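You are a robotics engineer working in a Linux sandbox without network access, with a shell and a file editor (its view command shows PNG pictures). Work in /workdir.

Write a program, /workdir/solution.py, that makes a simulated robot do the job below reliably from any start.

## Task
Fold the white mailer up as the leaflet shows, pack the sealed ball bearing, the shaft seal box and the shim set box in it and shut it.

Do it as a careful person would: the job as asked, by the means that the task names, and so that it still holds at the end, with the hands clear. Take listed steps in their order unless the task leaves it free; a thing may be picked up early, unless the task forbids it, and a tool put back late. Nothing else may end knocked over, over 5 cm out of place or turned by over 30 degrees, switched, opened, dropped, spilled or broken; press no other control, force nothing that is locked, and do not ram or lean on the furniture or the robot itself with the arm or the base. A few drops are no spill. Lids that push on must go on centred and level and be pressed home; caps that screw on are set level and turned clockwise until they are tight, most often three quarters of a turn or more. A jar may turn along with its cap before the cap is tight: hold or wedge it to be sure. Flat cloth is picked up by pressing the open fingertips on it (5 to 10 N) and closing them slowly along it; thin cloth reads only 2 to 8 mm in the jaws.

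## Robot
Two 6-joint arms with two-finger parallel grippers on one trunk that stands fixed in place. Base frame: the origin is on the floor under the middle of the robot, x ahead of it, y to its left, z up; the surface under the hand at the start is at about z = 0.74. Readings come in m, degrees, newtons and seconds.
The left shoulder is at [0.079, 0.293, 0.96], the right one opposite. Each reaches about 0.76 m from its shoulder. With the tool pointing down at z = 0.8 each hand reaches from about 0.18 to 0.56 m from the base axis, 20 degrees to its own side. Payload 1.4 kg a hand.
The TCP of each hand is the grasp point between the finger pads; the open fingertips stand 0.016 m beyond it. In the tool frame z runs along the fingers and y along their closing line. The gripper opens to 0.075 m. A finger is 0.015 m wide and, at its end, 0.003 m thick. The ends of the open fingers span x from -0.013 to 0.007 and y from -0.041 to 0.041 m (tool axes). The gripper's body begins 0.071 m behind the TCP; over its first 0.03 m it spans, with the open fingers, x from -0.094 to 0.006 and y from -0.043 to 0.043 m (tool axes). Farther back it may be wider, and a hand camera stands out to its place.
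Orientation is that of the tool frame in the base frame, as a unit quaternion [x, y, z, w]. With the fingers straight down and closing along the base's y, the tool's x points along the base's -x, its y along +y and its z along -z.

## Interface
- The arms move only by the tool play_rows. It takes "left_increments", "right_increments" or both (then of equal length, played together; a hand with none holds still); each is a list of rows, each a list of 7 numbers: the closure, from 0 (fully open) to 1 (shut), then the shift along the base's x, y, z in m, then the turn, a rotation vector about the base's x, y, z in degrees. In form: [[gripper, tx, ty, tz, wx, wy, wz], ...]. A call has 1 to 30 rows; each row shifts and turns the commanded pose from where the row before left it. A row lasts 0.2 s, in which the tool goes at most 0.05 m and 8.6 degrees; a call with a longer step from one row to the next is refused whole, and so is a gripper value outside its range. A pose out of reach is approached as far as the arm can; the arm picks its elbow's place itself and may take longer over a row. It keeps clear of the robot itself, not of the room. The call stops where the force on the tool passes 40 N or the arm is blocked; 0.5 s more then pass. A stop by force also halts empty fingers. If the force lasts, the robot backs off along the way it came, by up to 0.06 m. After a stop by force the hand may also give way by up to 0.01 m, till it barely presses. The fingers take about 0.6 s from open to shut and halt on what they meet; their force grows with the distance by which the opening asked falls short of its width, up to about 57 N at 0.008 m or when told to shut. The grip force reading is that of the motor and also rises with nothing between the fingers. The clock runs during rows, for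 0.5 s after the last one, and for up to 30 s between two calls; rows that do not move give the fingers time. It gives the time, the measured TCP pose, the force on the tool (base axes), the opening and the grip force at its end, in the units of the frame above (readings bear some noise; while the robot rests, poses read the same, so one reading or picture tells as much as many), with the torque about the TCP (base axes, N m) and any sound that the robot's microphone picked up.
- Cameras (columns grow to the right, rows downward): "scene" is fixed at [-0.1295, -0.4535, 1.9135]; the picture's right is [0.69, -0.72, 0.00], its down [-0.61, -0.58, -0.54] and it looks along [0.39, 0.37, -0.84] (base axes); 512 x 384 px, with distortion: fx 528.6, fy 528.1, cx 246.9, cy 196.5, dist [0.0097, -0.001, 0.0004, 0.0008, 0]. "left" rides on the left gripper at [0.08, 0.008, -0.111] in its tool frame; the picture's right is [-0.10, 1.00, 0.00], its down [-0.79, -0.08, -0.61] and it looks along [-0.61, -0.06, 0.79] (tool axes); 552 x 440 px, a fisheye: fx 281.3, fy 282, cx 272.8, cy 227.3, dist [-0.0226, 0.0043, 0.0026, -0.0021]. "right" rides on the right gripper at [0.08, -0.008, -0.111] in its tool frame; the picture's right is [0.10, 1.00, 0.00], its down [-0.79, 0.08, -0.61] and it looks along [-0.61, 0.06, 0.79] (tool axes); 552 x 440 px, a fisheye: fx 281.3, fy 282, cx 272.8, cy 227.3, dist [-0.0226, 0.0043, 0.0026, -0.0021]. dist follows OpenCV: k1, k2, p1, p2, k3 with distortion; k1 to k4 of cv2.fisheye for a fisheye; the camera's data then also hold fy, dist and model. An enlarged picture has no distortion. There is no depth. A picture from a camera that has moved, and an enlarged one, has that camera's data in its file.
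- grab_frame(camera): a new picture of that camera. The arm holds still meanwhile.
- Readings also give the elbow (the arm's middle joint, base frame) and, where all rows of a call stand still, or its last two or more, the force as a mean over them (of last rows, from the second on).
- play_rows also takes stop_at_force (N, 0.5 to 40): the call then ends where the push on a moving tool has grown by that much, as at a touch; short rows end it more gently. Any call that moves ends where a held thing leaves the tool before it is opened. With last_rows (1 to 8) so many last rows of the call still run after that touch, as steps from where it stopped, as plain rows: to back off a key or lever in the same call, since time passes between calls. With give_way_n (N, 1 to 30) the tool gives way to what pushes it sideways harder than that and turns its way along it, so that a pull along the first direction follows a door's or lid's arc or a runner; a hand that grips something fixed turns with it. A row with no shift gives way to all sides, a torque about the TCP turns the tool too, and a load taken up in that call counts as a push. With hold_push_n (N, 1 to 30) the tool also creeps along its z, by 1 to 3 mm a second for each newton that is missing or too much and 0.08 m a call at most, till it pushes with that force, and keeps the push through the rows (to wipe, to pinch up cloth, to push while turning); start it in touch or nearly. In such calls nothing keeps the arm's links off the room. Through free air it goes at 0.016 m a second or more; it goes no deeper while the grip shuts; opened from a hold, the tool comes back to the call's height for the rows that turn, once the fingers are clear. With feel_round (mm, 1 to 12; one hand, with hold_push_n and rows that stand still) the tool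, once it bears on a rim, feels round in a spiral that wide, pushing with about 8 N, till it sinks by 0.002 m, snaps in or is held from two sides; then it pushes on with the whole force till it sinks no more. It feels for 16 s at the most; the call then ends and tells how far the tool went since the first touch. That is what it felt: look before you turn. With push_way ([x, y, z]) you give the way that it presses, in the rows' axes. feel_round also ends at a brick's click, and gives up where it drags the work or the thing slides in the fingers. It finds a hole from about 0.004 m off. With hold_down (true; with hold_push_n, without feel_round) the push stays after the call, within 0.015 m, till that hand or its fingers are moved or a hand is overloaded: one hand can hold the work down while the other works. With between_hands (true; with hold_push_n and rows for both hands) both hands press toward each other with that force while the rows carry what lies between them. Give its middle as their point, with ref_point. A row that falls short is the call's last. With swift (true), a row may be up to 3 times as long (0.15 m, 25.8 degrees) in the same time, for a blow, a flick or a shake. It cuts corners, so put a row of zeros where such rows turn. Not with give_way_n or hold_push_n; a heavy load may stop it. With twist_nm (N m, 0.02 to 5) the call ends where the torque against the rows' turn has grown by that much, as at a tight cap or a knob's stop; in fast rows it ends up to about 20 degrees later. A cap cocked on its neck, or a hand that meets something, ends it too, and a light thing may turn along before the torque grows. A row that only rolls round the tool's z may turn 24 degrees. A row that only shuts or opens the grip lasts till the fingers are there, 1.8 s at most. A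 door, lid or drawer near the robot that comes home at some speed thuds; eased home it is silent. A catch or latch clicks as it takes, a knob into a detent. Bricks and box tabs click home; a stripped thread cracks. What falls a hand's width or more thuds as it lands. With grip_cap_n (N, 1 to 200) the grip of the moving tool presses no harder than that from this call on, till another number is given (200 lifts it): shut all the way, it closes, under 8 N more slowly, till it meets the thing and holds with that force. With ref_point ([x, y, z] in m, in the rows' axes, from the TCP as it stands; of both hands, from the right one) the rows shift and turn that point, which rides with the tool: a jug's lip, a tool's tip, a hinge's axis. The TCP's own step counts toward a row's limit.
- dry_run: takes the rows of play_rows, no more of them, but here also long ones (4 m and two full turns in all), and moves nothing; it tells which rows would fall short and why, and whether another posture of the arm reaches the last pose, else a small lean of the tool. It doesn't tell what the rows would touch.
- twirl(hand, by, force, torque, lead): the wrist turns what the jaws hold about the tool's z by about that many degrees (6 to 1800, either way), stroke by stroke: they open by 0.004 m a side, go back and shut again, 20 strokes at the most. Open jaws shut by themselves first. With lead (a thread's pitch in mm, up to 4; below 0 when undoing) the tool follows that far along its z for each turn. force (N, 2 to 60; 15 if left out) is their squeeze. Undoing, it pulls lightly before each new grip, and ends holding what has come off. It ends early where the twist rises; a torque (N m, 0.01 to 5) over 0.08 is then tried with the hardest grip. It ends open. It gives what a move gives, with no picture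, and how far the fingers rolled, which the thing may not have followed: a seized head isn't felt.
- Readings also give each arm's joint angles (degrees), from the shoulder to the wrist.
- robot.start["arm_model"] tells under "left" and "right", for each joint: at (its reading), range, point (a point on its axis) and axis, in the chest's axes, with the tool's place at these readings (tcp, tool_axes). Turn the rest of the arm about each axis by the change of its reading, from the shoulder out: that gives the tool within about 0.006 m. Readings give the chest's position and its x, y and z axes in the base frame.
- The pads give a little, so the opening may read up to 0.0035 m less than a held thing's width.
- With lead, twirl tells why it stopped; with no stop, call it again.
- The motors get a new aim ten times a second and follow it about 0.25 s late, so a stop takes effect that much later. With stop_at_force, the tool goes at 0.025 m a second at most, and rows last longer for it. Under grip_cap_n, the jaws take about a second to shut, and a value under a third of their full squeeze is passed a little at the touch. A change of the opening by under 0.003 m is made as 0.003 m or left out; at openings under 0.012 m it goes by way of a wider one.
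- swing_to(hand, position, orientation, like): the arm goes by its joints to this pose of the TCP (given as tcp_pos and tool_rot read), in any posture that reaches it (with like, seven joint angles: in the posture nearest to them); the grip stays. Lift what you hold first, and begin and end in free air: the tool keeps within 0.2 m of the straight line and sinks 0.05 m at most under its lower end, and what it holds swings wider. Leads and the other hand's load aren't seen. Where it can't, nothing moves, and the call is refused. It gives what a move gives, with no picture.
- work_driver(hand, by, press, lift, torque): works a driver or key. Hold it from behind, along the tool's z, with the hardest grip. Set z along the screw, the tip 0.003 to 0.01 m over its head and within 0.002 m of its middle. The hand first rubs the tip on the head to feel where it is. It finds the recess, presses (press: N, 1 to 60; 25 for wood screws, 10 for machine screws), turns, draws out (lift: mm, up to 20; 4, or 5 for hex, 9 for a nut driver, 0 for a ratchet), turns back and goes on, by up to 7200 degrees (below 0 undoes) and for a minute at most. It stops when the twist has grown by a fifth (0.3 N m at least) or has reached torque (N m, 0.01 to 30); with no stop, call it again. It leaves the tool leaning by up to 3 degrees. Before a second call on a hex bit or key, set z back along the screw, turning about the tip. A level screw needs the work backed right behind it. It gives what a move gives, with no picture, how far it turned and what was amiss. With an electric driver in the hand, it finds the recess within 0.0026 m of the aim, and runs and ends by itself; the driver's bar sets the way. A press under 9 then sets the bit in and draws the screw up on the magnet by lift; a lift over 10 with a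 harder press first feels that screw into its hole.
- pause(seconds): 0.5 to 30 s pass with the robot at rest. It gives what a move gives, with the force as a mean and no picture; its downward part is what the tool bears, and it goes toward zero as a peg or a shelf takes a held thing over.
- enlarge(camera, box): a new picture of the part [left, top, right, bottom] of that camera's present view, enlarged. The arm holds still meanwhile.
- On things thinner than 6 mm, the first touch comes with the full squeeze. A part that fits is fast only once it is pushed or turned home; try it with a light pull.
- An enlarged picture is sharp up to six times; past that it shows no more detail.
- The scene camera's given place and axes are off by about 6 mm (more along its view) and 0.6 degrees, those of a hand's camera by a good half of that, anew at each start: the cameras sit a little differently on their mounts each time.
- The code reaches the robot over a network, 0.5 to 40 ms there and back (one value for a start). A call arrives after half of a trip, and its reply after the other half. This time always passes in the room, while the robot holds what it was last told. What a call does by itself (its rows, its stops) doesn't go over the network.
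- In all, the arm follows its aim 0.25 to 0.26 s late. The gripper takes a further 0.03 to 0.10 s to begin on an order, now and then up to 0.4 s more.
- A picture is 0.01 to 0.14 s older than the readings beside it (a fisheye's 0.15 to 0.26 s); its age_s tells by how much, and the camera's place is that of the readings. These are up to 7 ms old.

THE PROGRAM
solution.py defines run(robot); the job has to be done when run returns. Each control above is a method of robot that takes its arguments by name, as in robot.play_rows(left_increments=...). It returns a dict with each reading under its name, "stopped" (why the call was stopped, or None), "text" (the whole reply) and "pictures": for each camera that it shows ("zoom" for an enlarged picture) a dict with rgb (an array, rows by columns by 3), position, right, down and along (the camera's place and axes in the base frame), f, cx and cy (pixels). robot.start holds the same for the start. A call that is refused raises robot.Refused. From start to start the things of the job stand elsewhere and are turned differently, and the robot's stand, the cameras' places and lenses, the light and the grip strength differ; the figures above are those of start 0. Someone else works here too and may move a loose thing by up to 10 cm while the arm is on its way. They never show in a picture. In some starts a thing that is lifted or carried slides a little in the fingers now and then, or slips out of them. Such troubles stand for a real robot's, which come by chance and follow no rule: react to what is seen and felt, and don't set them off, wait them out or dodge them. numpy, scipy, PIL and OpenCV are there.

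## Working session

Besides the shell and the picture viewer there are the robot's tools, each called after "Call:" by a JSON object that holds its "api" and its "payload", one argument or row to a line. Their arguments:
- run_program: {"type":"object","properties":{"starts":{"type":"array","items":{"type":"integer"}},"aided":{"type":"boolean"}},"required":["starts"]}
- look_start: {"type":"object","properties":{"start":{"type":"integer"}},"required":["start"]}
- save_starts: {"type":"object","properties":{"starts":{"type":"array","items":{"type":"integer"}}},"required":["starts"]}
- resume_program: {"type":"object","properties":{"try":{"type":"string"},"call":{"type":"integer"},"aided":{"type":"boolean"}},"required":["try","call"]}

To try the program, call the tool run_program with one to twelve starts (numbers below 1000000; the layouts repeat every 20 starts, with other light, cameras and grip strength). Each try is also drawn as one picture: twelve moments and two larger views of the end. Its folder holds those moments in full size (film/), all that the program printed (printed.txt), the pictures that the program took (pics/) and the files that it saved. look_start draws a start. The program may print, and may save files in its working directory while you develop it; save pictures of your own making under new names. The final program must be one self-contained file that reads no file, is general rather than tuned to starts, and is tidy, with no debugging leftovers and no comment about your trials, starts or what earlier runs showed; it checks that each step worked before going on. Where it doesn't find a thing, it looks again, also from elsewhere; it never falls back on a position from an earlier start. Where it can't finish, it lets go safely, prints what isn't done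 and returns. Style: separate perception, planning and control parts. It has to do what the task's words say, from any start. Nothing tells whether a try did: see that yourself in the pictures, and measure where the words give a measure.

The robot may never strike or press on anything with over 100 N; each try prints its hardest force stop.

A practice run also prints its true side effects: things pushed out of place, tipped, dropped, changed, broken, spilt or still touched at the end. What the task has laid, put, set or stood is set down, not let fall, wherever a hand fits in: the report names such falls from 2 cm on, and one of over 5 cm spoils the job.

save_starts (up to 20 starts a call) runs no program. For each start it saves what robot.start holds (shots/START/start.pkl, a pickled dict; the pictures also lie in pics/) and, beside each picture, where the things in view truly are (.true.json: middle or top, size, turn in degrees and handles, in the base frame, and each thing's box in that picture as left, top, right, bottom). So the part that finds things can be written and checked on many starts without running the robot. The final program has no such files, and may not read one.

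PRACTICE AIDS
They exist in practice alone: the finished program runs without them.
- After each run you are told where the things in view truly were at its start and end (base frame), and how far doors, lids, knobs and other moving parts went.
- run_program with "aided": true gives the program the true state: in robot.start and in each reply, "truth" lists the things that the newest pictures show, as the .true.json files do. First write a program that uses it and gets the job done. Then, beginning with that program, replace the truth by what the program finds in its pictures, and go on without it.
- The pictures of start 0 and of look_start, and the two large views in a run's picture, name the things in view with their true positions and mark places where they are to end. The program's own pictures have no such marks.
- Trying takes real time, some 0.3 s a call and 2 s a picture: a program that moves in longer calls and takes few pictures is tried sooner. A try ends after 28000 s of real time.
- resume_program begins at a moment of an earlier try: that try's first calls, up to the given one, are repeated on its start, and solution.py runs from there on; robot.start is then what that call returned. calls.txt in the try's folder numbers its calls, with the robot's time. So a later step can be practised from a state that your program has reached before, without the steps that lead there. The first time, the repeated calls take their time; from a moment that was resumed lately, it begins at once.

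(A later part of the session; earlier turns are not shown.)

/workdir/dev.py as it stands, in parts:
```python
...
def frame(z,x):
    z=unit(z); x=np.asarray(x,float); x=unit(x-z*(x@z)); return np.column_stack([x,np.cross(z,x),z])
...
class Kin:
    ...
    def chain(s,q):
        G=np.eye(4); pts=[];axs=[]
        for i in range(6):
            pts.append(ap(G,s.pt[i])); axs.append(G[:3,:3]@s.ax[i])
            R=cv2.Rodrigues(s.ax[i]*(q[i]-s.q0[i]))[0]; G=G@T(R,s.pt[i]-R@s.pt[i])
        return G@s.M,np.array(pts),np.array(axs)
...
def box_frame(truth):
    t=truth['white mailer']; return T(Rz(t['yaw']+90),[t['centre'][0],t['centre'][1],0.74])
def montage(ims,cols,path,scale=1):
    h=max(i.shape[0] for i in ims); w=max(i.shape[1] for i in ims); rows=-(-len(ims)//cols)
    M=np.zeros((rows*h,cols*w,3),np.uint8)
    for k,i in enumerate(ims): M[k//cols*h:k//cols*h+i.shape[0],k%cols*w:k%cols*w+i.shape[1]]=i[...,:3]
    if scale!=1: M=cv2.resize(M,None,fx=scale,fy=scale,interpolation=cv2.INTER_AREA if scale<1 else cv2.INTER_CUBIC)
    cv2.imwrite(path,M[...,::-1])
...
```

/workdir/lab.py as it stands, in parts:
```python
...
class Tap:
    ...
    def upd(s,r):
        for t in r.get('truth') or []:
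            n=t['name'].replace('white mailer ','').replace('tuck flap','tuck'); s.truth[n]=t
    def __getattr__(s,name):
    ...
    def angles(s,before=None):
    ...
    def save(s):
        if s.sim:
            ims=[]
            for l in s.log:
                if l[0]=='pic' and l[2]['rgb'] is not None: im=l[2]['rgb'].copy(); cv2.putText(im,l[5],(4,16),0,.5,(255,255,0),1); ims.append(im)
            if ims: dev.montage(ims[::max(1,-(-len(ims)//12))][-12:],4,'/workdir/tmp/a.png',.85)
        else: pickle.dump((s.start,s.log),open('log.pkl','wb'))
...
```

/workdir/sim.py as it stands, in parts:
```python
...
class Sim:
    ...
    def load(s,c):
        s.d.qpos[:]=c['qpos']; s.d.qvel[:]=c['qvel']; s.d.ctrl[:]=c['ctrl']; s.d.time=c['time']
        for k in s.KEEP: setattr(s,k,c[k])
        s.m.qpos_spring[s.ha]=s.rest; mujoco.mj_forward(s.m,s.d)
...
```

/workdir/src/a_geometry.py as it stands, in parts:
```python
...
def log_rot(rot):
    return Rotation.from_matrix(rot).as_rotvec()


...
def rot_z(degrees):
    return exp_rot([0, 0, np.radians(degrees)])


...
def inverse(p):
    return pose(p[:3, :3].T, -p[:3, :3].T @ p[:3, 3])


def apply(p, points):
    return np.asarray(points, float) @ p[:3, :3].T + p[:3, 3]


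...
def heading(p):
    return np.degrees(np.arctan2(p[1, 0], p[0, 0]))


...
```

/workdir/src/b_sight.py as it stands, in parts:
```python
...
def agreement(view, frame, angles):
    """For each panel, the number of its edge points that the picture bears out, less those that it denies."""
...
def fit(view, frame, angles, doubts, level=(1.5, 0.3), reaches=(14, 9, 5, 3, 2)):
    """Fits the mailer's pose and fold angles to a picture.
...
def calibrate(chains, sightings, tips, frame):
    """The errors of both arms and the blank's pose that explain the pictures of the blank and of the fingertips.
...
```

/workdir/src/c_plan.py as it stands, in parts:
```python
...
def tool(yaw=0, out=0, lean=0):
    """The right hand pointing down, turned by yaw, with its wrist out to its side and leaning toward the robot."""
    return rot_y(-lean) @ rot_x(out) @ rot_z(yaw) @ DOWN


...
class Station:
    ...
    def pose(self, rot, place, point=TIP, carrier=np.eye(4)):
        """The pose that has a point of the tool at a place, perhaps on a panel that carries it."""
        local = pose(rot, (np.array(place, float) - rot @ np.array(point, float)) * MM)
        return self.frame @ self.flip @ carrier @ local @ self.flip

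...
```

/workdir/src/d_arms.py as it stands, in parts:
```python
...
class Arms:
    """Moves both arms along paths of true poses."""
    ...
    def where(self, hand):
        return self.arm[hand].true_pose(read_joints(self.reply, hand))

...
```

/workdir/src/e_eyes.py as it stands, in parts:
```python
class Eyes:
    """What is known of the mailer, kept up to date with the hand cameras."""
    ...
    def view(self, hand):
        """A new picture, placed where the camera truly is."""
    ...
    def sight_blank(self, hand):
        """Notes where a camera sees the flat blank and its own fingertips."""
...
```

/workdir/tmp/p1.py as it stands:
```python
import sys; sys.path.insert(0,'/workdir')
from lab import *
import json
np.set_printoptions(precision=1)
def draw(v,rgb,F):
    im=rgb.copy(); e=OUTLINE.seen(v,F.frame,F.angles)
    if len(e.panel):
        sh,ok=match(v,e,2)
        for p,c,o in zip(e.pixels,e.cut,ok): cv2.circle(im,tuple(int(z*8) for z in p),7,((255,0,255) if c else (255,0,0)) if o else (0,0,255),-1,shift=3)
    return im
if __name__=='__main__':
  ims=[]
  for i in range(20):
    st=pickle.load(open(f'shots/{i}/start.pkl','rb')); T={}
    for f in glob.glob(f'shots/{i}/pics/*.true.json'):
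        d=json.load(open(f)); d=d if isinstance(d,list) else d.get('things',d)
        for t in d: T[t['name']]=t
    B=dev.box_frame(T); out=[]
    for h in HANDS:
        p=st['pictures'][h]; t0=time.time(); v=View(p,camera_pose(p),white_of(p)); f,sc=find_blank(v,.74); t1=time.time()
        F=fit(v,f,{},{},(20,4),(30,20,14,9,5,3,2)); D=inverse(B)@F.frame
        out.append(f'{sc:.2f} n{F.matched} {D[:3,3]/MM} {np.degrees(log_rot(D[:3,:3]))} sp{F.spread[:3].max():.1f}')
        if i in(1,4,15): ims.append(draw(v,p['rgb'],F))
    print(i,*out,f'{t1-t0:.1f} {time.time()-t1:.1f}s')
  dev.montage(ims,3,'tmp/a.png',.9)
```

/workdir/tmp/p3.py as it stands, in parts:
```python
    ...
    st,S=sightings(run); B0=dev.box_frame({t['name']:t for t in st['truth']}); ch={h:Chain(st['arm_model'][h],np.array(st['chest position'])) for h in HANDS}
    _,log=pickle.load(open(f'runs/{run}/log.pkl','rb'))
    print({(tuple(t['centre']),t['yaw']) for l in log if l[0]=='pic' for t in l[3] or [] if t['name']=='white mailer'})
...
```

Call:
{"api": "run_program", "payload": {
  "starts": [11,16,18],
  "aided": true
}}

```text
start 11: the program ran to its end; ended at 28 s after 24 calls; force stops 0; side effects: none; picture: runs/035_start11/film.png
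truly, at the start (base frame, m): white mailer middle [0.331, -0.001, 0.741], turned -90.0 degrees; sealed ball bearing middle [0.477, 0.334, 0.75], turned -121.0 degrees; white mailer inside top [0.335, -0.001, 0.743], turned -90.0 degrees; shaft seal box middle [0.584, -0.193, 0.749], turned -78.0 degrees; shim set box middle [0.42, -0.291, 0.748], turned 17.0 degrees; white mailer right outer wall middle [0.331, -0.131, 0.741], turned to 0.0 degrees (shut 90.0, open 0.0); white mailer right wall top middle [0.331, -0.166, 0.741], turned to 0.0 degrees (shut 90.0, open 0.0); white mailer right front ear middle [0.239, -0.123, 0.741], turned to -0.0 degrees (shut 90.0, open 0.0); white mailer right inner wall middle [0.331, -0.2, 0.741], turned to 0.0 degrees (shut 90.0, open 0.0); white mailer right back ear middle [0.423, -0.123, 0.741], turned to 0.0 degrees (shut 90.0, open 0.0); white mailer left front ear middle [0.24, 0.122, 0.741], turned to -0.0 degrees (shut 90.0, open 0.0); white mailer front wall middle [0.238, -0.001, 0.741], turned to 0.0 degrees (shut 90.0, open 0.0); white mailer left outer wall middle [0.331, 0.129, 0.741], turned to 0.0 degrees (shut 90.0, open 0.0); white mailer left wall top middle [0.331, 0.164, 0.741], turned to 0.0 degrees (shut 90.0, open 0.0); white mailer back wall middle [0.424, -0.001, 0.741], turned to -0.0 degrees (shut 90.0, open 0.0); white mailer left inner wall middle [0.332, 0.198, 0.741], turned to 0.0 degrees (shut 90.0, open 0.0)
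truly, at the end (base frame, m): white mailer middle [0.331, -0.001, 0.741], turned -90.0 degrees; sealed ball bearing middle [0.477, 0.334, 0.75], turned -121.0 degrees; white mailer inside top [0.335, -0.001, 0.743], turned -90.0 degrees; shaft seal box middle [0.584, -0.193, 0.749], turned -78.0 degrees; shim set box middle [0.42, -0.291, 0.748], turned 17.0 degrees; white mailer right outer wall middle [0.331, -0.131, 0.741], turned to 0.0 degrees (shut 90.0, open 0.0); white mailer right wall top middle [0.331, -0.166, 0.741], turned to 0.0 degrees (shut 90.0, open 0.0); white mailer left outer wall middle [0.331, 0.129, 0.741], turned to 0.0 degrees (shut 90.0, open 0.0); white mailer left wall top middle [0.331, 0.164, 0.741], turned to 0.0 degrees (shut 90.0, open 0.0); white mailer right inner wall middle [0.331, -0.2, 0.741], turned to 0.0 degrees (shut 90.0, open 0.0); white mailer left back ear middle [0.423, 0.121, 0.741], turned to 0.0 degrees (shut 90.0, open 0.0); white mailer right back ear middle [0.423, -0.123, 0.741], turned to 0.0 degrees (shut 90.0, open 0.0); white mailer left inner wall middle [0.332, 0.198, 0.741], turned to 0.0 degrees (shut 90.0, open 0.0); white mailer right front ear middle [0.239, -0.123, 0.741], turned to -0.0 degrees (shut 90.0, open 0.0); white mailer left front ear middle [0.24, 0.122, 0.741], turned to -0.0 degrees (shut 90.0, open 0.0); white mailer back wall middle [0.424, -0.001, 0.741], turned to -0.0 degrees (shut 90.0, open 0.0)
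truly, parts that move: white mailer right outer wall turns from 90 (shut) to 0 (open) degrees: 0 at the start, 0 to 0 on the way, 0 at the end; white mailer right wall top turns from 90 (shut) to 0 (open) degrees: 0 at the start, 0 to 0 on the way, 0 at the end; white mailer right front ear turns from 90 (shut) to 0 (open) degrees: -0 at the start, -0 to -0 on the way, -0 at the end; white mailer right inner wall turns from 90 (shut) to 0 (open) degrees: 0 at the start, 0 to 0 on the way, 0 at the end; white mailer right back ear turns from 90 (shut) to 0 (open) degrees: 0 at the start, 0 to 0 on the way, 0 at the end; white mailer left front ear turns from 90 (shut) to 0 (open) degrees: -0 at the start, -0 to -0 on the way, -0 at the end; white mailer front wall turns from 90 (shut) to 0 (open) degrees: 0 at the start, 0 to 0 on the way, 0 at the end; white mailer left outer wall turns from 90 (shut) to 0 (open) degrees: 0 at the start, 0 to 0 on the way, 0 at the end

start 16: the program ran to its end; ended at 28 s after 24 calls; force stops 0; side effects: none; picture: runs/035_start16/film.png
truly, at the start (base frame, m): white mailer middle [0.253, -0.181, 0.741], turned -74.0 degrees; sealed ball bearing middle [0.458, 0.16, 0.75], turned -1.0 degrees; white mailer inside top [0.257, -0.18, 0.743], turned -74.0 degrees; shaft seal box middle [0.543, -0.379, 0.749], turned -149.0 degrees; shim set box middle [0.453, -0.371, 0.748], turned -111.0 degrees; white mailer left back ear middle [0.307, -0.038, 0.741], turned to 0.0 degrees (shut 90.0, open 0.0); white mailer left wall top middle [0.208, -0.023, 0.741], turned to 0.0 degrees (shut 90.0, open 0.0); white mailer left inner wall middle [0.198, 0.01, 0.741], turned to 0.0 degrees (shut 90.0, open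 0.0); white mailer left outer wall middle [0.217, -0.056, 0.741], turned to 0.0 degrees (shut 90.0, open 0.0); white mailer left lid wing middle [0.401, -0.023, 0.741], turned to 0.0 degrees (shut 90.0, open 0.0); white mailer left front ear middle [0.131, -0.089, 0.741], turned to -0.0 degrees (shut 90.0, open 0.0); white mailer back wall middle [0.343, -0.155, 0.741], turned to -0.0 degrees (shut 90.0, open 0.0); white mailer right outer wall middle [0.289, -0.306, 0.741], turned to 0.0 degrees (shut 90.0, open 0.0); white mailer right wall top middle [0.299, -0.339, 0.741], turned to 0.0 degrees (shut 90.0, open 0.0); white mailer right front ear middle [0.199, -0.324, 0.741], turned to -0.0 degrees (shut 90.0, open 0.0); white mailer lid middle [0.43, -0.13, 0.741], turned to -0.0 degrees (shut 90.0, open 0.0)
truly, at the end (base frame, m): white mailer middle [0.253, -0.181, 0.741], turned -74.0 degrees; sealed ball bearing middle [0.458, 0.16, 0.75], turned -1.0 degrees; white mailer inside top [0.257, -0.18, 0.743], turned -74.0 degrees; shaft seal box middle [0.543, -0.379, 0.749], turned -149.0 degrees; shim set box middle [0.453, -0.371, 0.748], turned -111.0 degrees; white mailer right back ear middle [0.375, -0.273, 0.741], turned to 0.0 degrees (shut 90.0, open 0.0); white mailer back wall middle [0.343, -0.155, 0.741], turned to -0.0 degrees (shut 90.0, open 0.0); white mailer left back ear middle [0.307, -0.038, 0.741], turned to 0.0 degrees (shut 90.0, open 0.0); white mailer left lid wing middle [0.401, -0.023, 0.741], turned to 0.0 degrees (shut 90.0, open 0.0); white mailer right outer wall middle [0.289, -0.306, 0.741], turned to 0.0 degrees (shut 90.0, open 0.0); white mailer right lid wing middle [0.462, -0.236, 0.741], turned to 0.0 degrees (shut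 90.0, open 0.0); white mailer lid middle [0.43, -0.13, 0.741], turned to -0.0 degrees (shut 90.0, open 0.0); white mailer right wall top middle [0.299, -0.339, 0.741], turned to 0.0 degrees (shut 90.0, open 0.0); white mailer left wall top middle [0.208, -0.023, 0.741], turned to 0.0 degrees (shut 90.0, open 0.0); white mailer left inner wall middle [0.198, 0.01, 0.741], turned to 0.0 degrees (shut 90.0, open 0.0); white mailer left outer wall middle [0.217, -0.056, 0.741], turned to 0.0 degrees (shut 90.0, open 0.0)
truly, parts that move: white mailer left back ear turns from 90 (shut) to 0 (open) degrees: 0 at the start, 0 to 0 on the way, 0 at the end; white mailer left wall top turns from 90 (shut) to 0 (open) degrees: 0 at the start, 0 to 0 on the way, 0 at the end; white mailer left inner wall turns from 90 (shut) to 0 (open) degrees: 0 at the start, 0 to 0 on the way, 0 at the end; white mailer left outer wall turns from 90 (shut) to 0 (open) degrees: 0 at the start, 0 to 0 on the way, 0 at the end; white mailer left lid wing turns from 90 (shut) to 0 (open) degrees: 0 at the start, 0 to 0 on the way, 0 at the end; white mailer left front ear turns from 90 (shut) to 0 (open) degrees: -0 at the start, -0 to -0 on the way, -0 at the end; white mailer back wall turns from 90 (shut) to 0 (open) degrees: -0 at the start, -0 to -0 on the way, -0 at the end; white mailer right outer wall turns from 90 (shut) to 0 (open) degrees: 0 at the start, 0 to 0 on the way, 0 at the end

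start 18: the program ran to its end; ended at 28 s after 24 calls; force stops 0; side effects: none; picture: runs/035_start18/film.png
truly, at the start (base frame, m): white mailer middle [0.358, 0.106, 0.741], turned -55.0 degrees; sealed ball bearing middle [0.603, 0.408, 0.75], turned 69.0 degrees; white mailer inside top [0.361, 0.108, 0.743], turned -55.0 degrees; shaft seal box middle [0.471, -0.261, 0.749], turned -110.0 degrees; shim set box middle [0.331, -0.146, 0.748], turned -174.0 degrees; white mailer right front ear middle [0.352, -0.047, 0.741], turned to -0.0 degrees (shut 90.0, open 0.0); white mailer left back ear middle [0.363, 0.259, 0.741], turned to 0.0 degrees (shut 90.0, open 0.0); white mailer back wall middle [0.434, 0.159, 0.741], turned to -0.0 degrees (shut 90.0, open 0.0); white mailer left outer wall middle [0.284, 0.213, 0.741], turned to 0.0 degrees (shut 90.0, open 0.0); white mailer left wall top middle [0.264, 0.242, 0.741], turned to 0.0 degrees (shut 90.0, open 0.0); white mailer right outer wall middle [0.432, -0.001, 0.741], turned to 0.0 degrees (shut 90.0, open 0.0); white mailer right wall top middle [0.452, -0.029, 0.741], turned to 0.0 degrees (shut 90.0, open 0.0); white mailer front wall middle [0.282, 0.053, 0.741], turned to 0.0 degrees (shut 90.0, open 0.0); white mailer left inner wall middle [0.244, 0.27, 0.741], turned to 0.0 degrees (shut 90.0, open 0.0); white mailer right inner wall middle [0.471, -0.058, 0.741], turned to 0.0 degrees (shut 90.0, open 0.0); white mailer left front ear middle [0.213, 0.154, 0.741], turned to -0.0 degrees (shut 90.0, open 0.0)
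truly, at the end (base frame, m): white mailer middle [0.358, 0.106, 0.741], turned -55.0 degrees; sealed ball bearing middle [0.603, 0.408, 0.75], turned 69.0 degrees; white mailer inside top [0.361, 0.108, 0.743], turned -55.0 degrees; shaft seal box middle [0.471, -0.261, 0.749], turned -110.0 degrees; shim set box middle [0.331, -0.146, 0.748], turned -174.0 degrees; white mailer right front ear middle [0.352, -0.047, 0.741], turned to -0.0 degrees (shut 90.0, open 0.0); white mailer left outer wall middle [0.284, 0.213, 0.741], turned to 0.0 degrees (shut 90.0, open 0.0); white mailer left back ear middle [0.363, 0.259, 0.741], turned to 0.0 degrees (shut 90.0, open 0.0); white mailer back wall middle [0.434, 0.159, 0.741], turned to -0.0 degrees (shut 90.0, open 0.0); white mailer left wall top middle [0.264, 0.242, 0.741], turned to 0.0 degrees (shut 90.0, open 0.0); white mailer right outer wall middle [0.432, -0.001, 0.741], turned to 0.0 degrees (shut 90.0, open 0.0); white mailer right wall top middle [0.452, -0.029, 0.741], turned to 0.0 degrees (shut 90.0, open 0.0); white mailer right inner wall middle [0.471, -0.058, 0.741], turned to 0.0 degrees (shut 90.0, open 0.0); white mailer left inner wall middle [0.244, 0.27, 0.741], turned to 0.0 degrees (shut 90.0, open 0.0); white mailer left front ear middle [0.213, 0.154, 0.741], turned to -0.0 degrees (shut 90.0, open 0.0); white mailer front wall middle [0.282, 0.053, 0.741], turned to 0.0 degrees (shut 90.0, open 0.0)
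truly, parts that move: white mailer right front ear turns from 90 (shut) to 0 (open) degrees: -0 at the start, -0 to -0 on the way, -0 at the end; white mailer left back ear turns from 90 (shut) to 0 (open) degrees: 0 at the start, 0 to 0 on the way, 0 at the end; white mailer back wall turns from 90 (shut) to 0 (open) degrees: -0 at the start, -0 to -0 on the way, -0 at the end; white mailer left outer wall turns from 90 (shut) to 0 (open) degrees: 0 at the start, 0 to 0 on the way, 0 at the end; white mailer left wall top turns from 90 (shut) to 0 (open) degrees: 0 at the start, 0 to 0 on the way, 0 at the end; white mailer right outer wall turns from 90 (shut) to 0 (open) degrees: 0 at the start, 0 to 0 on the way, 0 at the end; white mailer right wall top turns from 90 (shut) to 0 (open) degrees: 0 at the start, 0 to 0 on the way, 0 at the end; white mailer front wall turns from 90 (shut) to 0 (open) degrees: 0 at the start, 0 to 0 on the way, 0 at the end
```

```bash
cd /workdir && cat runs/035*/log.txt | cut -c1-200; cat > tmp/p5.py <<'E'
import sys; sys.path.insert(0,'/workdir'); sys.path.insert(0,'/workdir/tmp')
from p1 import *
class Stub:
    def __init__(s,st): s.start=st
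    def grab_frame(s,camera): return {'pictures':{camera:s.pic}}
def replay(run,n=16):
    st,log=pickle.load(open(f'runs/{run}/log.pkl','rb')); R=Stub(st); A=Arms(R); E=Eyes(A); P=[l for l in log if l[0]=='pic'][:n]
    for l in P: R.pic=l[2]; A.reply=l[4]; E.sight_blank(l[1])
    return st,R,A,E,P
if __name__=='__main__':
  for run in sys.argv[1:]:
    st,R,A,E,P=replay(run); t0=time.time(); ok=E.calibrate(); B=dev.box_frame({t['name']:t for t in st['truth']})
    print(run,ok,f'{time.time()-t0:.1f}s frame-truth',(E.frame-B)[:3,3]/MM,round(heading(E.frame)-heading(B),1)); ims=[]
    for h in HANDS:
        e=A.arm[h].errors; T=np.array([[p if p is not None else [np.nan]*2 for p in f] for f in E.tips[h]])
        print(' ',h,'J',np.degrees(e.joints),'foot',(apply(e.foot,e.chain.points[0])-e.chain.points[0])/MM,np.degrees(log_rot(e.foot[:3,:3]))[:2],'tool',e.tool[:3,3]/MM,'cam',e.camera[:3,3]/MM,np.degrees(log_rot(e.camera[:3,:3])),'tips',(~np.isnan(T[...,0])).sum(1),np.nanstd(T,1).max().round(1))
        r=[]
        for l in P:
            if l[1]!=h: continue
            R.pic=l[2]; A.reply=l[4]; v=E.view(h); F=fit(v,E.frame,{},{},(20,4)); tip=apply(A.where(h),np.array(TIP)*MM)
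            r.append(np.r_[(apply(F.frame@inverse(E.frame),tip)-tip)/MM,np.degrees(log_rot(F.frame[:3,:3]@E.frame[:3,:3].T)),F.matched]); ims.append(draw(v,l[2]['rgb'],F))
        r=np.array(r); print('   rms',np.sqrt((r[:,:6]**2).mean(0)),'max',abs(r[:,:6]).max(0),'n',r[:,6].astype(int))
  dev.montage(ims,4,'tmp/a.png',.55)
E
python3 tmp/p5.py 035_start11 035_start18 035_start16
```

```text
n ['l', 'r', 'l', 'r', 'l', 'r', 'l', 'r', 'l', 'r', 'l', 'r', 'l', 'r', 'l', 'r'] {} frame [324.7   1.7 740.0] 0.4375757665610235
n ['l', 'r', 'l', 'l', 'r', 'l', 'r', 'l', 'r', 'l', 'r', 'l', 'r', 'l', 'r'] {} frame [ 260.1 -182.2  740.0] 15.965254169077381
n ['l', 'r', 'l', 'r', 'l', 'r', 'l', 'l', 'r', 'l', 'r', 'l', 'r', 'l', 'r'] {} frame [352.6 108.6 740.0] 34.89650164965656
035_start11 True 1.1s frame-truth [-6.3  2.7  0.0] 0.4
  left J [ 0.1 -0.5  0.1  3.1  2.5  0.4] foot [ 6.3 -3.7 -5.7] [ 0.1 -0.5] tool [ 0.1 -0.4 -0.5] cam [ 2.7  1.4 -4.9] [-0.4  0.2 -0.1] tips [3 6] 0.1
   rms [0.5 1.0 0.8 0.1 0.2 0.1] max [0.8 2.1 1.6 0.1 0.4 0.3] n [332 158 204 189 258 239 215 194]
  right J [ 0.3 -0.4  0.2 -1.5 -0.4 -0.3] foot [-5.8  0.8 -0.7] [ 0.1 -0.4] tool [-0.2  0.5 -0.2] cam [-1.3  2.5 -2.0] [-0.0  0.3 -0.2] tips [3 5] 0.1
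   rms [0.4 1.0 0.4 0.1 0.2 0.1] max [0.6 1.6 1.2 0.2 0.4 0.2] n [309 156 188 198 262 245 193 228]
035_start18 True 0.9s frame-truth [-5.4  2.6  0.0] -0.1
  left J [-0.1  0.0  0.3 -0.2  1.1 -1.7] foot [-1.8 -2.7 -1.4] [-0.1 -0.9] tool [-0.4 -0.1 -0.3] cam [1.4 2.5 2.2] [-0.1  0.0  0.1] tips [6 6] 0.1
   rms [0.4 1.1 0.5 0.1 0.2 0.1] max [0.8 2.1 1.2 0.2 0.4 0.3] n [299 207 240 257 248 201 189 257]
  right J [-0.2 -0.0  0.2 -0.0 -0.7  1.7] foot [ 0.9  1.8 -2.4] [-0.0 -0.6] tool [ 0.3  0.2 -0.7] cam [ 1.6 -1.8  3.0] [-0.2  0.2 -0.2] tips [5 6] 0.6
   rms [0.4 1.4 0.8 0.1 0.1 0.1] max [0.6 3.9 1.3 0.2 0.3 0.2] n [319 195 232 165 194 236 174 221]
035_start16 True 0.9s frame-truth [ 7.1 -1.2  0.0] -0.0
  left J [-0.1  0.1  0.0 -3.0 -0.5  2.7] foot [-1.3  0.6 -0.2] [ 0.3 -0.8] tool [-0.2 -0.2 -1.0] cam [-0.1 -3.1 -2.2] [ 0.2 -0.1  0.0] tips [5 5] 0.2
   rms [0.7 1.0 1.0 0.1 0.1 0.1] max [1.5 2.3 1.9 0.1 0.2 0.3] n [251 132 185 204 167 184 143 234]
  right J [-0.1 -0.1  0.1 -2.7  0.5 -1.1] foot [-1.6  1.7 -0.4] [ 0.3 -0.8] tool [-0.9 -0.0 -0.6] cam [-2.2 -1.2  0.3] [ 0.2 -0.1  0.1] tips [4 6] 0.1
   rms [0.3 1.3 0.5 0.1 0.2 0.1] max [0.5 2.3 0.8 0.2 0.5 0.2] n [273 137 180 225 195 140 202 197]
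```

View /workdir/tmp/a.png

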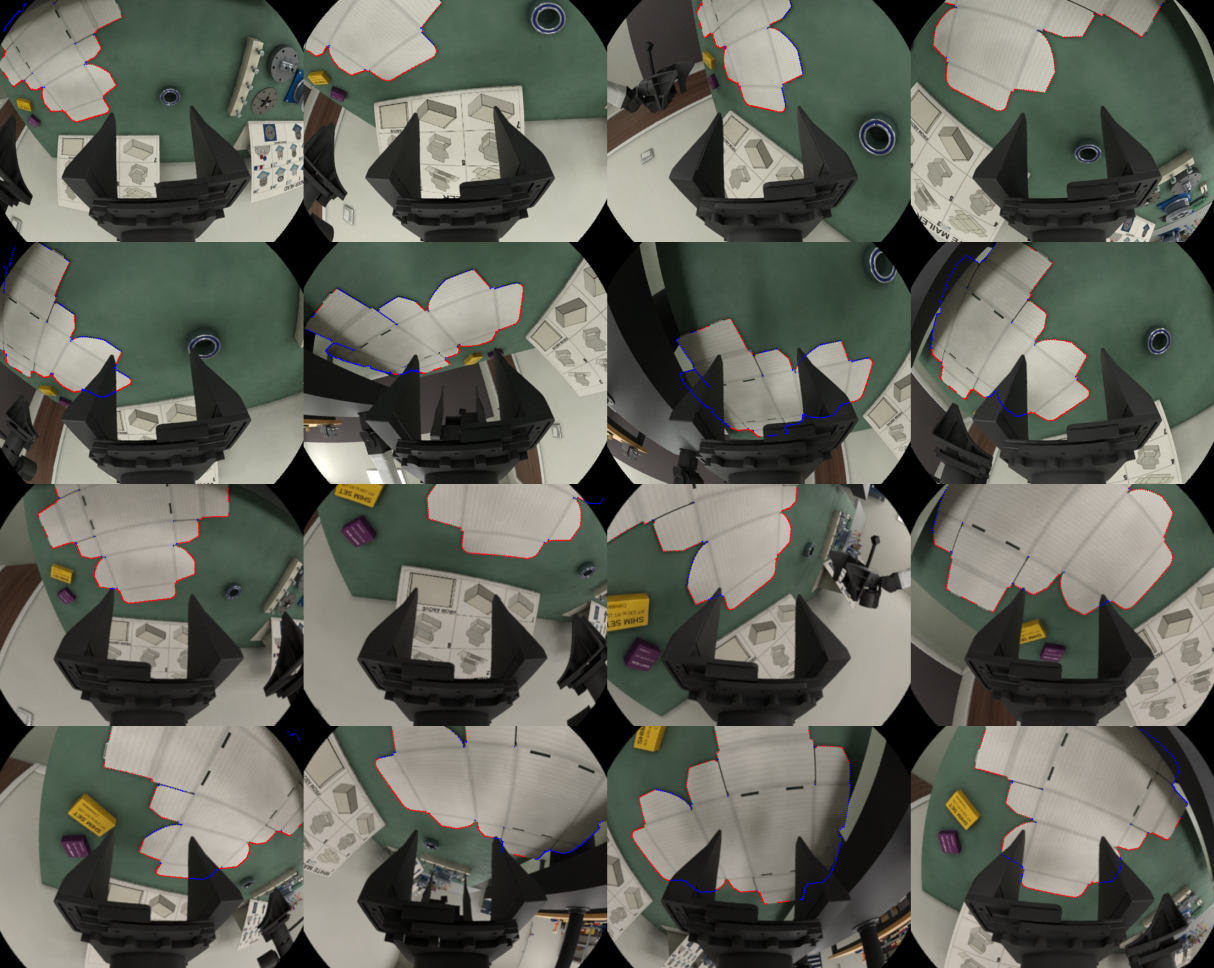

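```bash
cd /workdir && cat >> src/b_sight.py <<'E'


def carried_by(name):
    """Which panels move when this one folds."""
    def hangs(other):
        return other is not None and (other == name or hangs(PANELS[other].parent))
    return np.array([hangs(other) for other in PANELS])


def best_angle(view, frame, angles, name, choices):
    """The angle of a panel that a picture bears out best, and the number of edge points that speak for it."""
    scores = [agreement(view, frame, {**angles, name: angle})[carried_by(name)].sum() for angle in choices]
    return choices[int(np.argmax(scores))], max(scores)
E
cat > tmp/p6.py <<'E'
import sys; sys.path.insert(0,'/workdir'); sys.path.insert(0,'/workdir/tmp')
from p5 import *
st,R,A,E,P=replay('035_start11'); E.calibrate(); B=dev.box_frame({t['name']:t for t in st['truth']}); G=E.frame@inverse(B)
rng=np.random.default_rng(0); ims=[]; T={}
for run in ('023_start11','032_start11'):
    st2,log=pickle.load(open(f'runs/{run}/log.pkl','rb'))
    for l in log:
        if l[0]!='pic': continue
        for t in l[3] or []: T[t['name'].replace('white mailer ','').replace('tuck flap','tuck')]=t
        if l[1]=='scene' or 'end' not in l[5]: continue
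        h=l[1]; R.pic=l[2]; A.reply=l[4]; v=E.view(h); ang={n:T.get(n,{}).get('now',0.) for n in PANELS if n!='floor'}; F0=G@dev.box_frame(T)
        doubts={n:4 for n,a in ang.items() if abs(a)>3}; a0={n:a+(rng.normal()*3 if n in doubts else 0) for n,a in ang.items()}
        t0=time.time(); F=fit(v,F0@pose(rot_z(rng.normal()*2),[*rng.normal(size=2)*4*MM,0]),a0,doubts); t1=time.time()
        D=inverse(F0)@F.frame; sc=[]
        for n in doubts:
            a,s=best_angle(v,F.frame,F.angles,n,np.arange(-70 if n=='lid' else -20,130,3)); sc.append(f'{AB(n)} {F.angles[n]-ang[n]:+.0f}~{F.spread[6+list(doubts).index(n)]:.1f} [{a-ang[n]:+.0f}:{s:.0f}]')
        print(l[5][:5],h[0],F.matched,D[:3,3]/MM,np.degrees(log_rot(D[:3,:3])),'sp',F.spread[:2],*sc,f'{t1-t0:.1f}/{time.time()-t1:.1f}s'); ims.append(draw(v,l[2]['rgb'],F))
dev.montage(ims[-12:],4,'tmp/a.png',.72)
E
python3 tmp/p6.py
```

```text
wing  l 41 [ 3.7 -0.0  4.1] [-0.3 -0.4 -0.3] sp [1.3 2.3] RLW +0~4.0 [+48:2] 0.0/0.2s
wing  r 101 [1.3 0.3 0.8] [ 0.1 -0.0  0.0] sp [0.5 0.7] RLW -0~0.8 [-3:29] 0.0/0.2s
back  l 67 [  0.2 -10.4   3.2] [ 0.2  0.1 -1.1] sp [1.1 4.8] BW -1~3.4 [-4:3] L -3~3.9 [+5:1] LBE -1~2.9 [+2:3] RBE +0~4.0 [-8:0] RLW -7~4.0 [-59:0] 0.0/1.4s
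back  r 109 [ 1.5 -0.9 -0.5] [-0.1 -0.0 -0.6] sp [0.5 0.9] BW -0~0.9 [-0:43] L +0~1.3 [+2:22] LBE +1~4.0 [-8:0] RBE +1~1.1 [+2:12] RLW -0~1.7 [+1:24] 0.0/1.3s
drag  l 43 [ 1.5 -0.6  1.3] [ 0.2 -0.0  0.1] sp [1.4 0.8] BW +3~4.0 [-34:0] L +0~4.0 [-16:0] LBE -2~4.0 [-8:0] RBE -3~4.0 [-8:0] RLW -1~4.0 [-59:0] 0.0/1.4s
drag  r 51 [-0.6  0.7  0.8] [-0.1 -0.0 -0.2] sp [1.1 0.6] BW -0~4.0 [-24:0] L +2~4.0 [+35:0] LBE +1~4.0 [-8:0] RBE +1~4.0 [-4:1] RLW -2~4.0 [-14:-1] 0.0/1.4s
front l 86 [-0.3 -3.3  3.5] [ 0.1 -0.0 -0.5] sp [1.0 1.4] BW -2~1.7 [-4:10] L +5~3.1 [+6:7] LBE +2~1.2 [+2:8] RBE +2~4.0 [-8:0] RLW +1~4.0 [-59:0] 0.0/1.4s
front r 135 [-0.2  0.3  0.3] [ 0.0  0.0 -0.0] sp [0.3 0.7] BW -0~1.7 [-1:38] L +0~2.5 [+0:19] LBE +1~4.0 [-8:0] RBE -1~2.5 [-4:18] RLW +0~1.3 [-2:11] 0.1/1.4s
nip e l 185 [-1.0  1.3  0.3] [-0.0 -0.0 -0.3] sp [0.5 0.7] FW -0~1.7 [-3:63] BW +1~1.8 [-1:45] L -3~2.6 [-8:14] LBE -1~1.9 [-2:19] RBE -0~1.6 [+2:10] RLW -3~4.0 [+6:2] 0.1/1.7s
nip e r 71 [0.5 7.0 0.6] [0.1 0.1 0.4] sp [1.1 1.3] FW +3~2.9 [+9:65] BW +1~1.7 [+2:18] L +4~3.0 [+7:11] LBE +1~2.7 [+2:6] RBE -7~4.0 [-8:0] RLW +0~4.0 [-60:0] 0.0/1.7s
front l 10 [-2.5  0.2 -0.1] [ 0.0 -0.0 -0.3] sp [2.3 8.2] FW +5~3.8 [+3:1] BW -4~4.0 [-37:-4] L -2~4.0 [+25:-0] LFE +3~4.0 [-9:0] LBE +0~4.0 [+98:1] RFE +6~4.0 [+9:1] RBE +1~4.0 [-8:0] RLW -2~4.0 [-60:0] 0.0/2.2s
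front r 103 [0.5 0.1 0.2] [ 0.0  0.0 -0.1] sp [2.1 1.3] FW -0~1.9 [+0:57] BW -1~2.0 [-1:32] L +2~2.8 [+1:20] LFE -2~4.0 [+108:8] LBE +5~4.0 [-8:0] RFE -1~1.0 [+0:15] RBE +3~2.9 [-2:19] RLW -0~1.5 [-2:12] 0.1/2.1s
earsR l 76 [ 1.7 -1.2  2.3] [ 0.2 -0.1 -0.0] sp [1.1 0.4] FW +1~0.7 [-0:20] BW -2~3.6 [-10:7] L -4~4.0 [+83:0] LFE -0~0.7 [+0:15] LBE -1~2.2 [-2:6] RFE +3~4.0 [-104:0] RBE -0~4.0 [-104:0] RLW -3~4.0 [-62:0] 0.1/2.2s
earsR r 211 [-0.9  2.1  0.9] [ 0.0 -0.1 -0.2] sp [0.6 0.3] FW +0~0.7 [+3:58] BW -1~1.0 [-1:78] L +1~1.2 [+2:26] LFE +1~1.8 [+0:8] LBE +0~1.0 [-2:28] RFE +0~0.8 [-2:15] RBE -0~0.5 [-2:23] RLW +2~3.9 [-5:4] 0.1/2.1s
earsL l 164 [-0.7 -1.4  1.2] [ 0.0 -0.0  0.6] sp [0.6 0.4] FW +1~0.6 [+0:57] BW -0~1.2 [+0:38] L +1~3.6 [+3:6] LFE +0~0.8 [+0:15] LBE +0~0.6 [-1:23] RFE -4~3.9 [-2:3] RBE -1~3.5 [-5:15] RLW -2~3.9 [-26:11] 0.1/2.2s
earsL r 123 [0.6 0.9 1.8] [-0.2  0.0  0.4] sp [0.7 0.3] FW -1~0.6 [+0:26] BW -4~1.3 [-3:71] L -3~1.6 [-3:34] LFE +1~4.0 [-104:0] LBE +4~4.0 [-106:0] RFE +2~1.6 [+4:25] RBE +1~0.8 [+1:29] RLW +6~0.9 [+7:25] 0.1/2.1s
```

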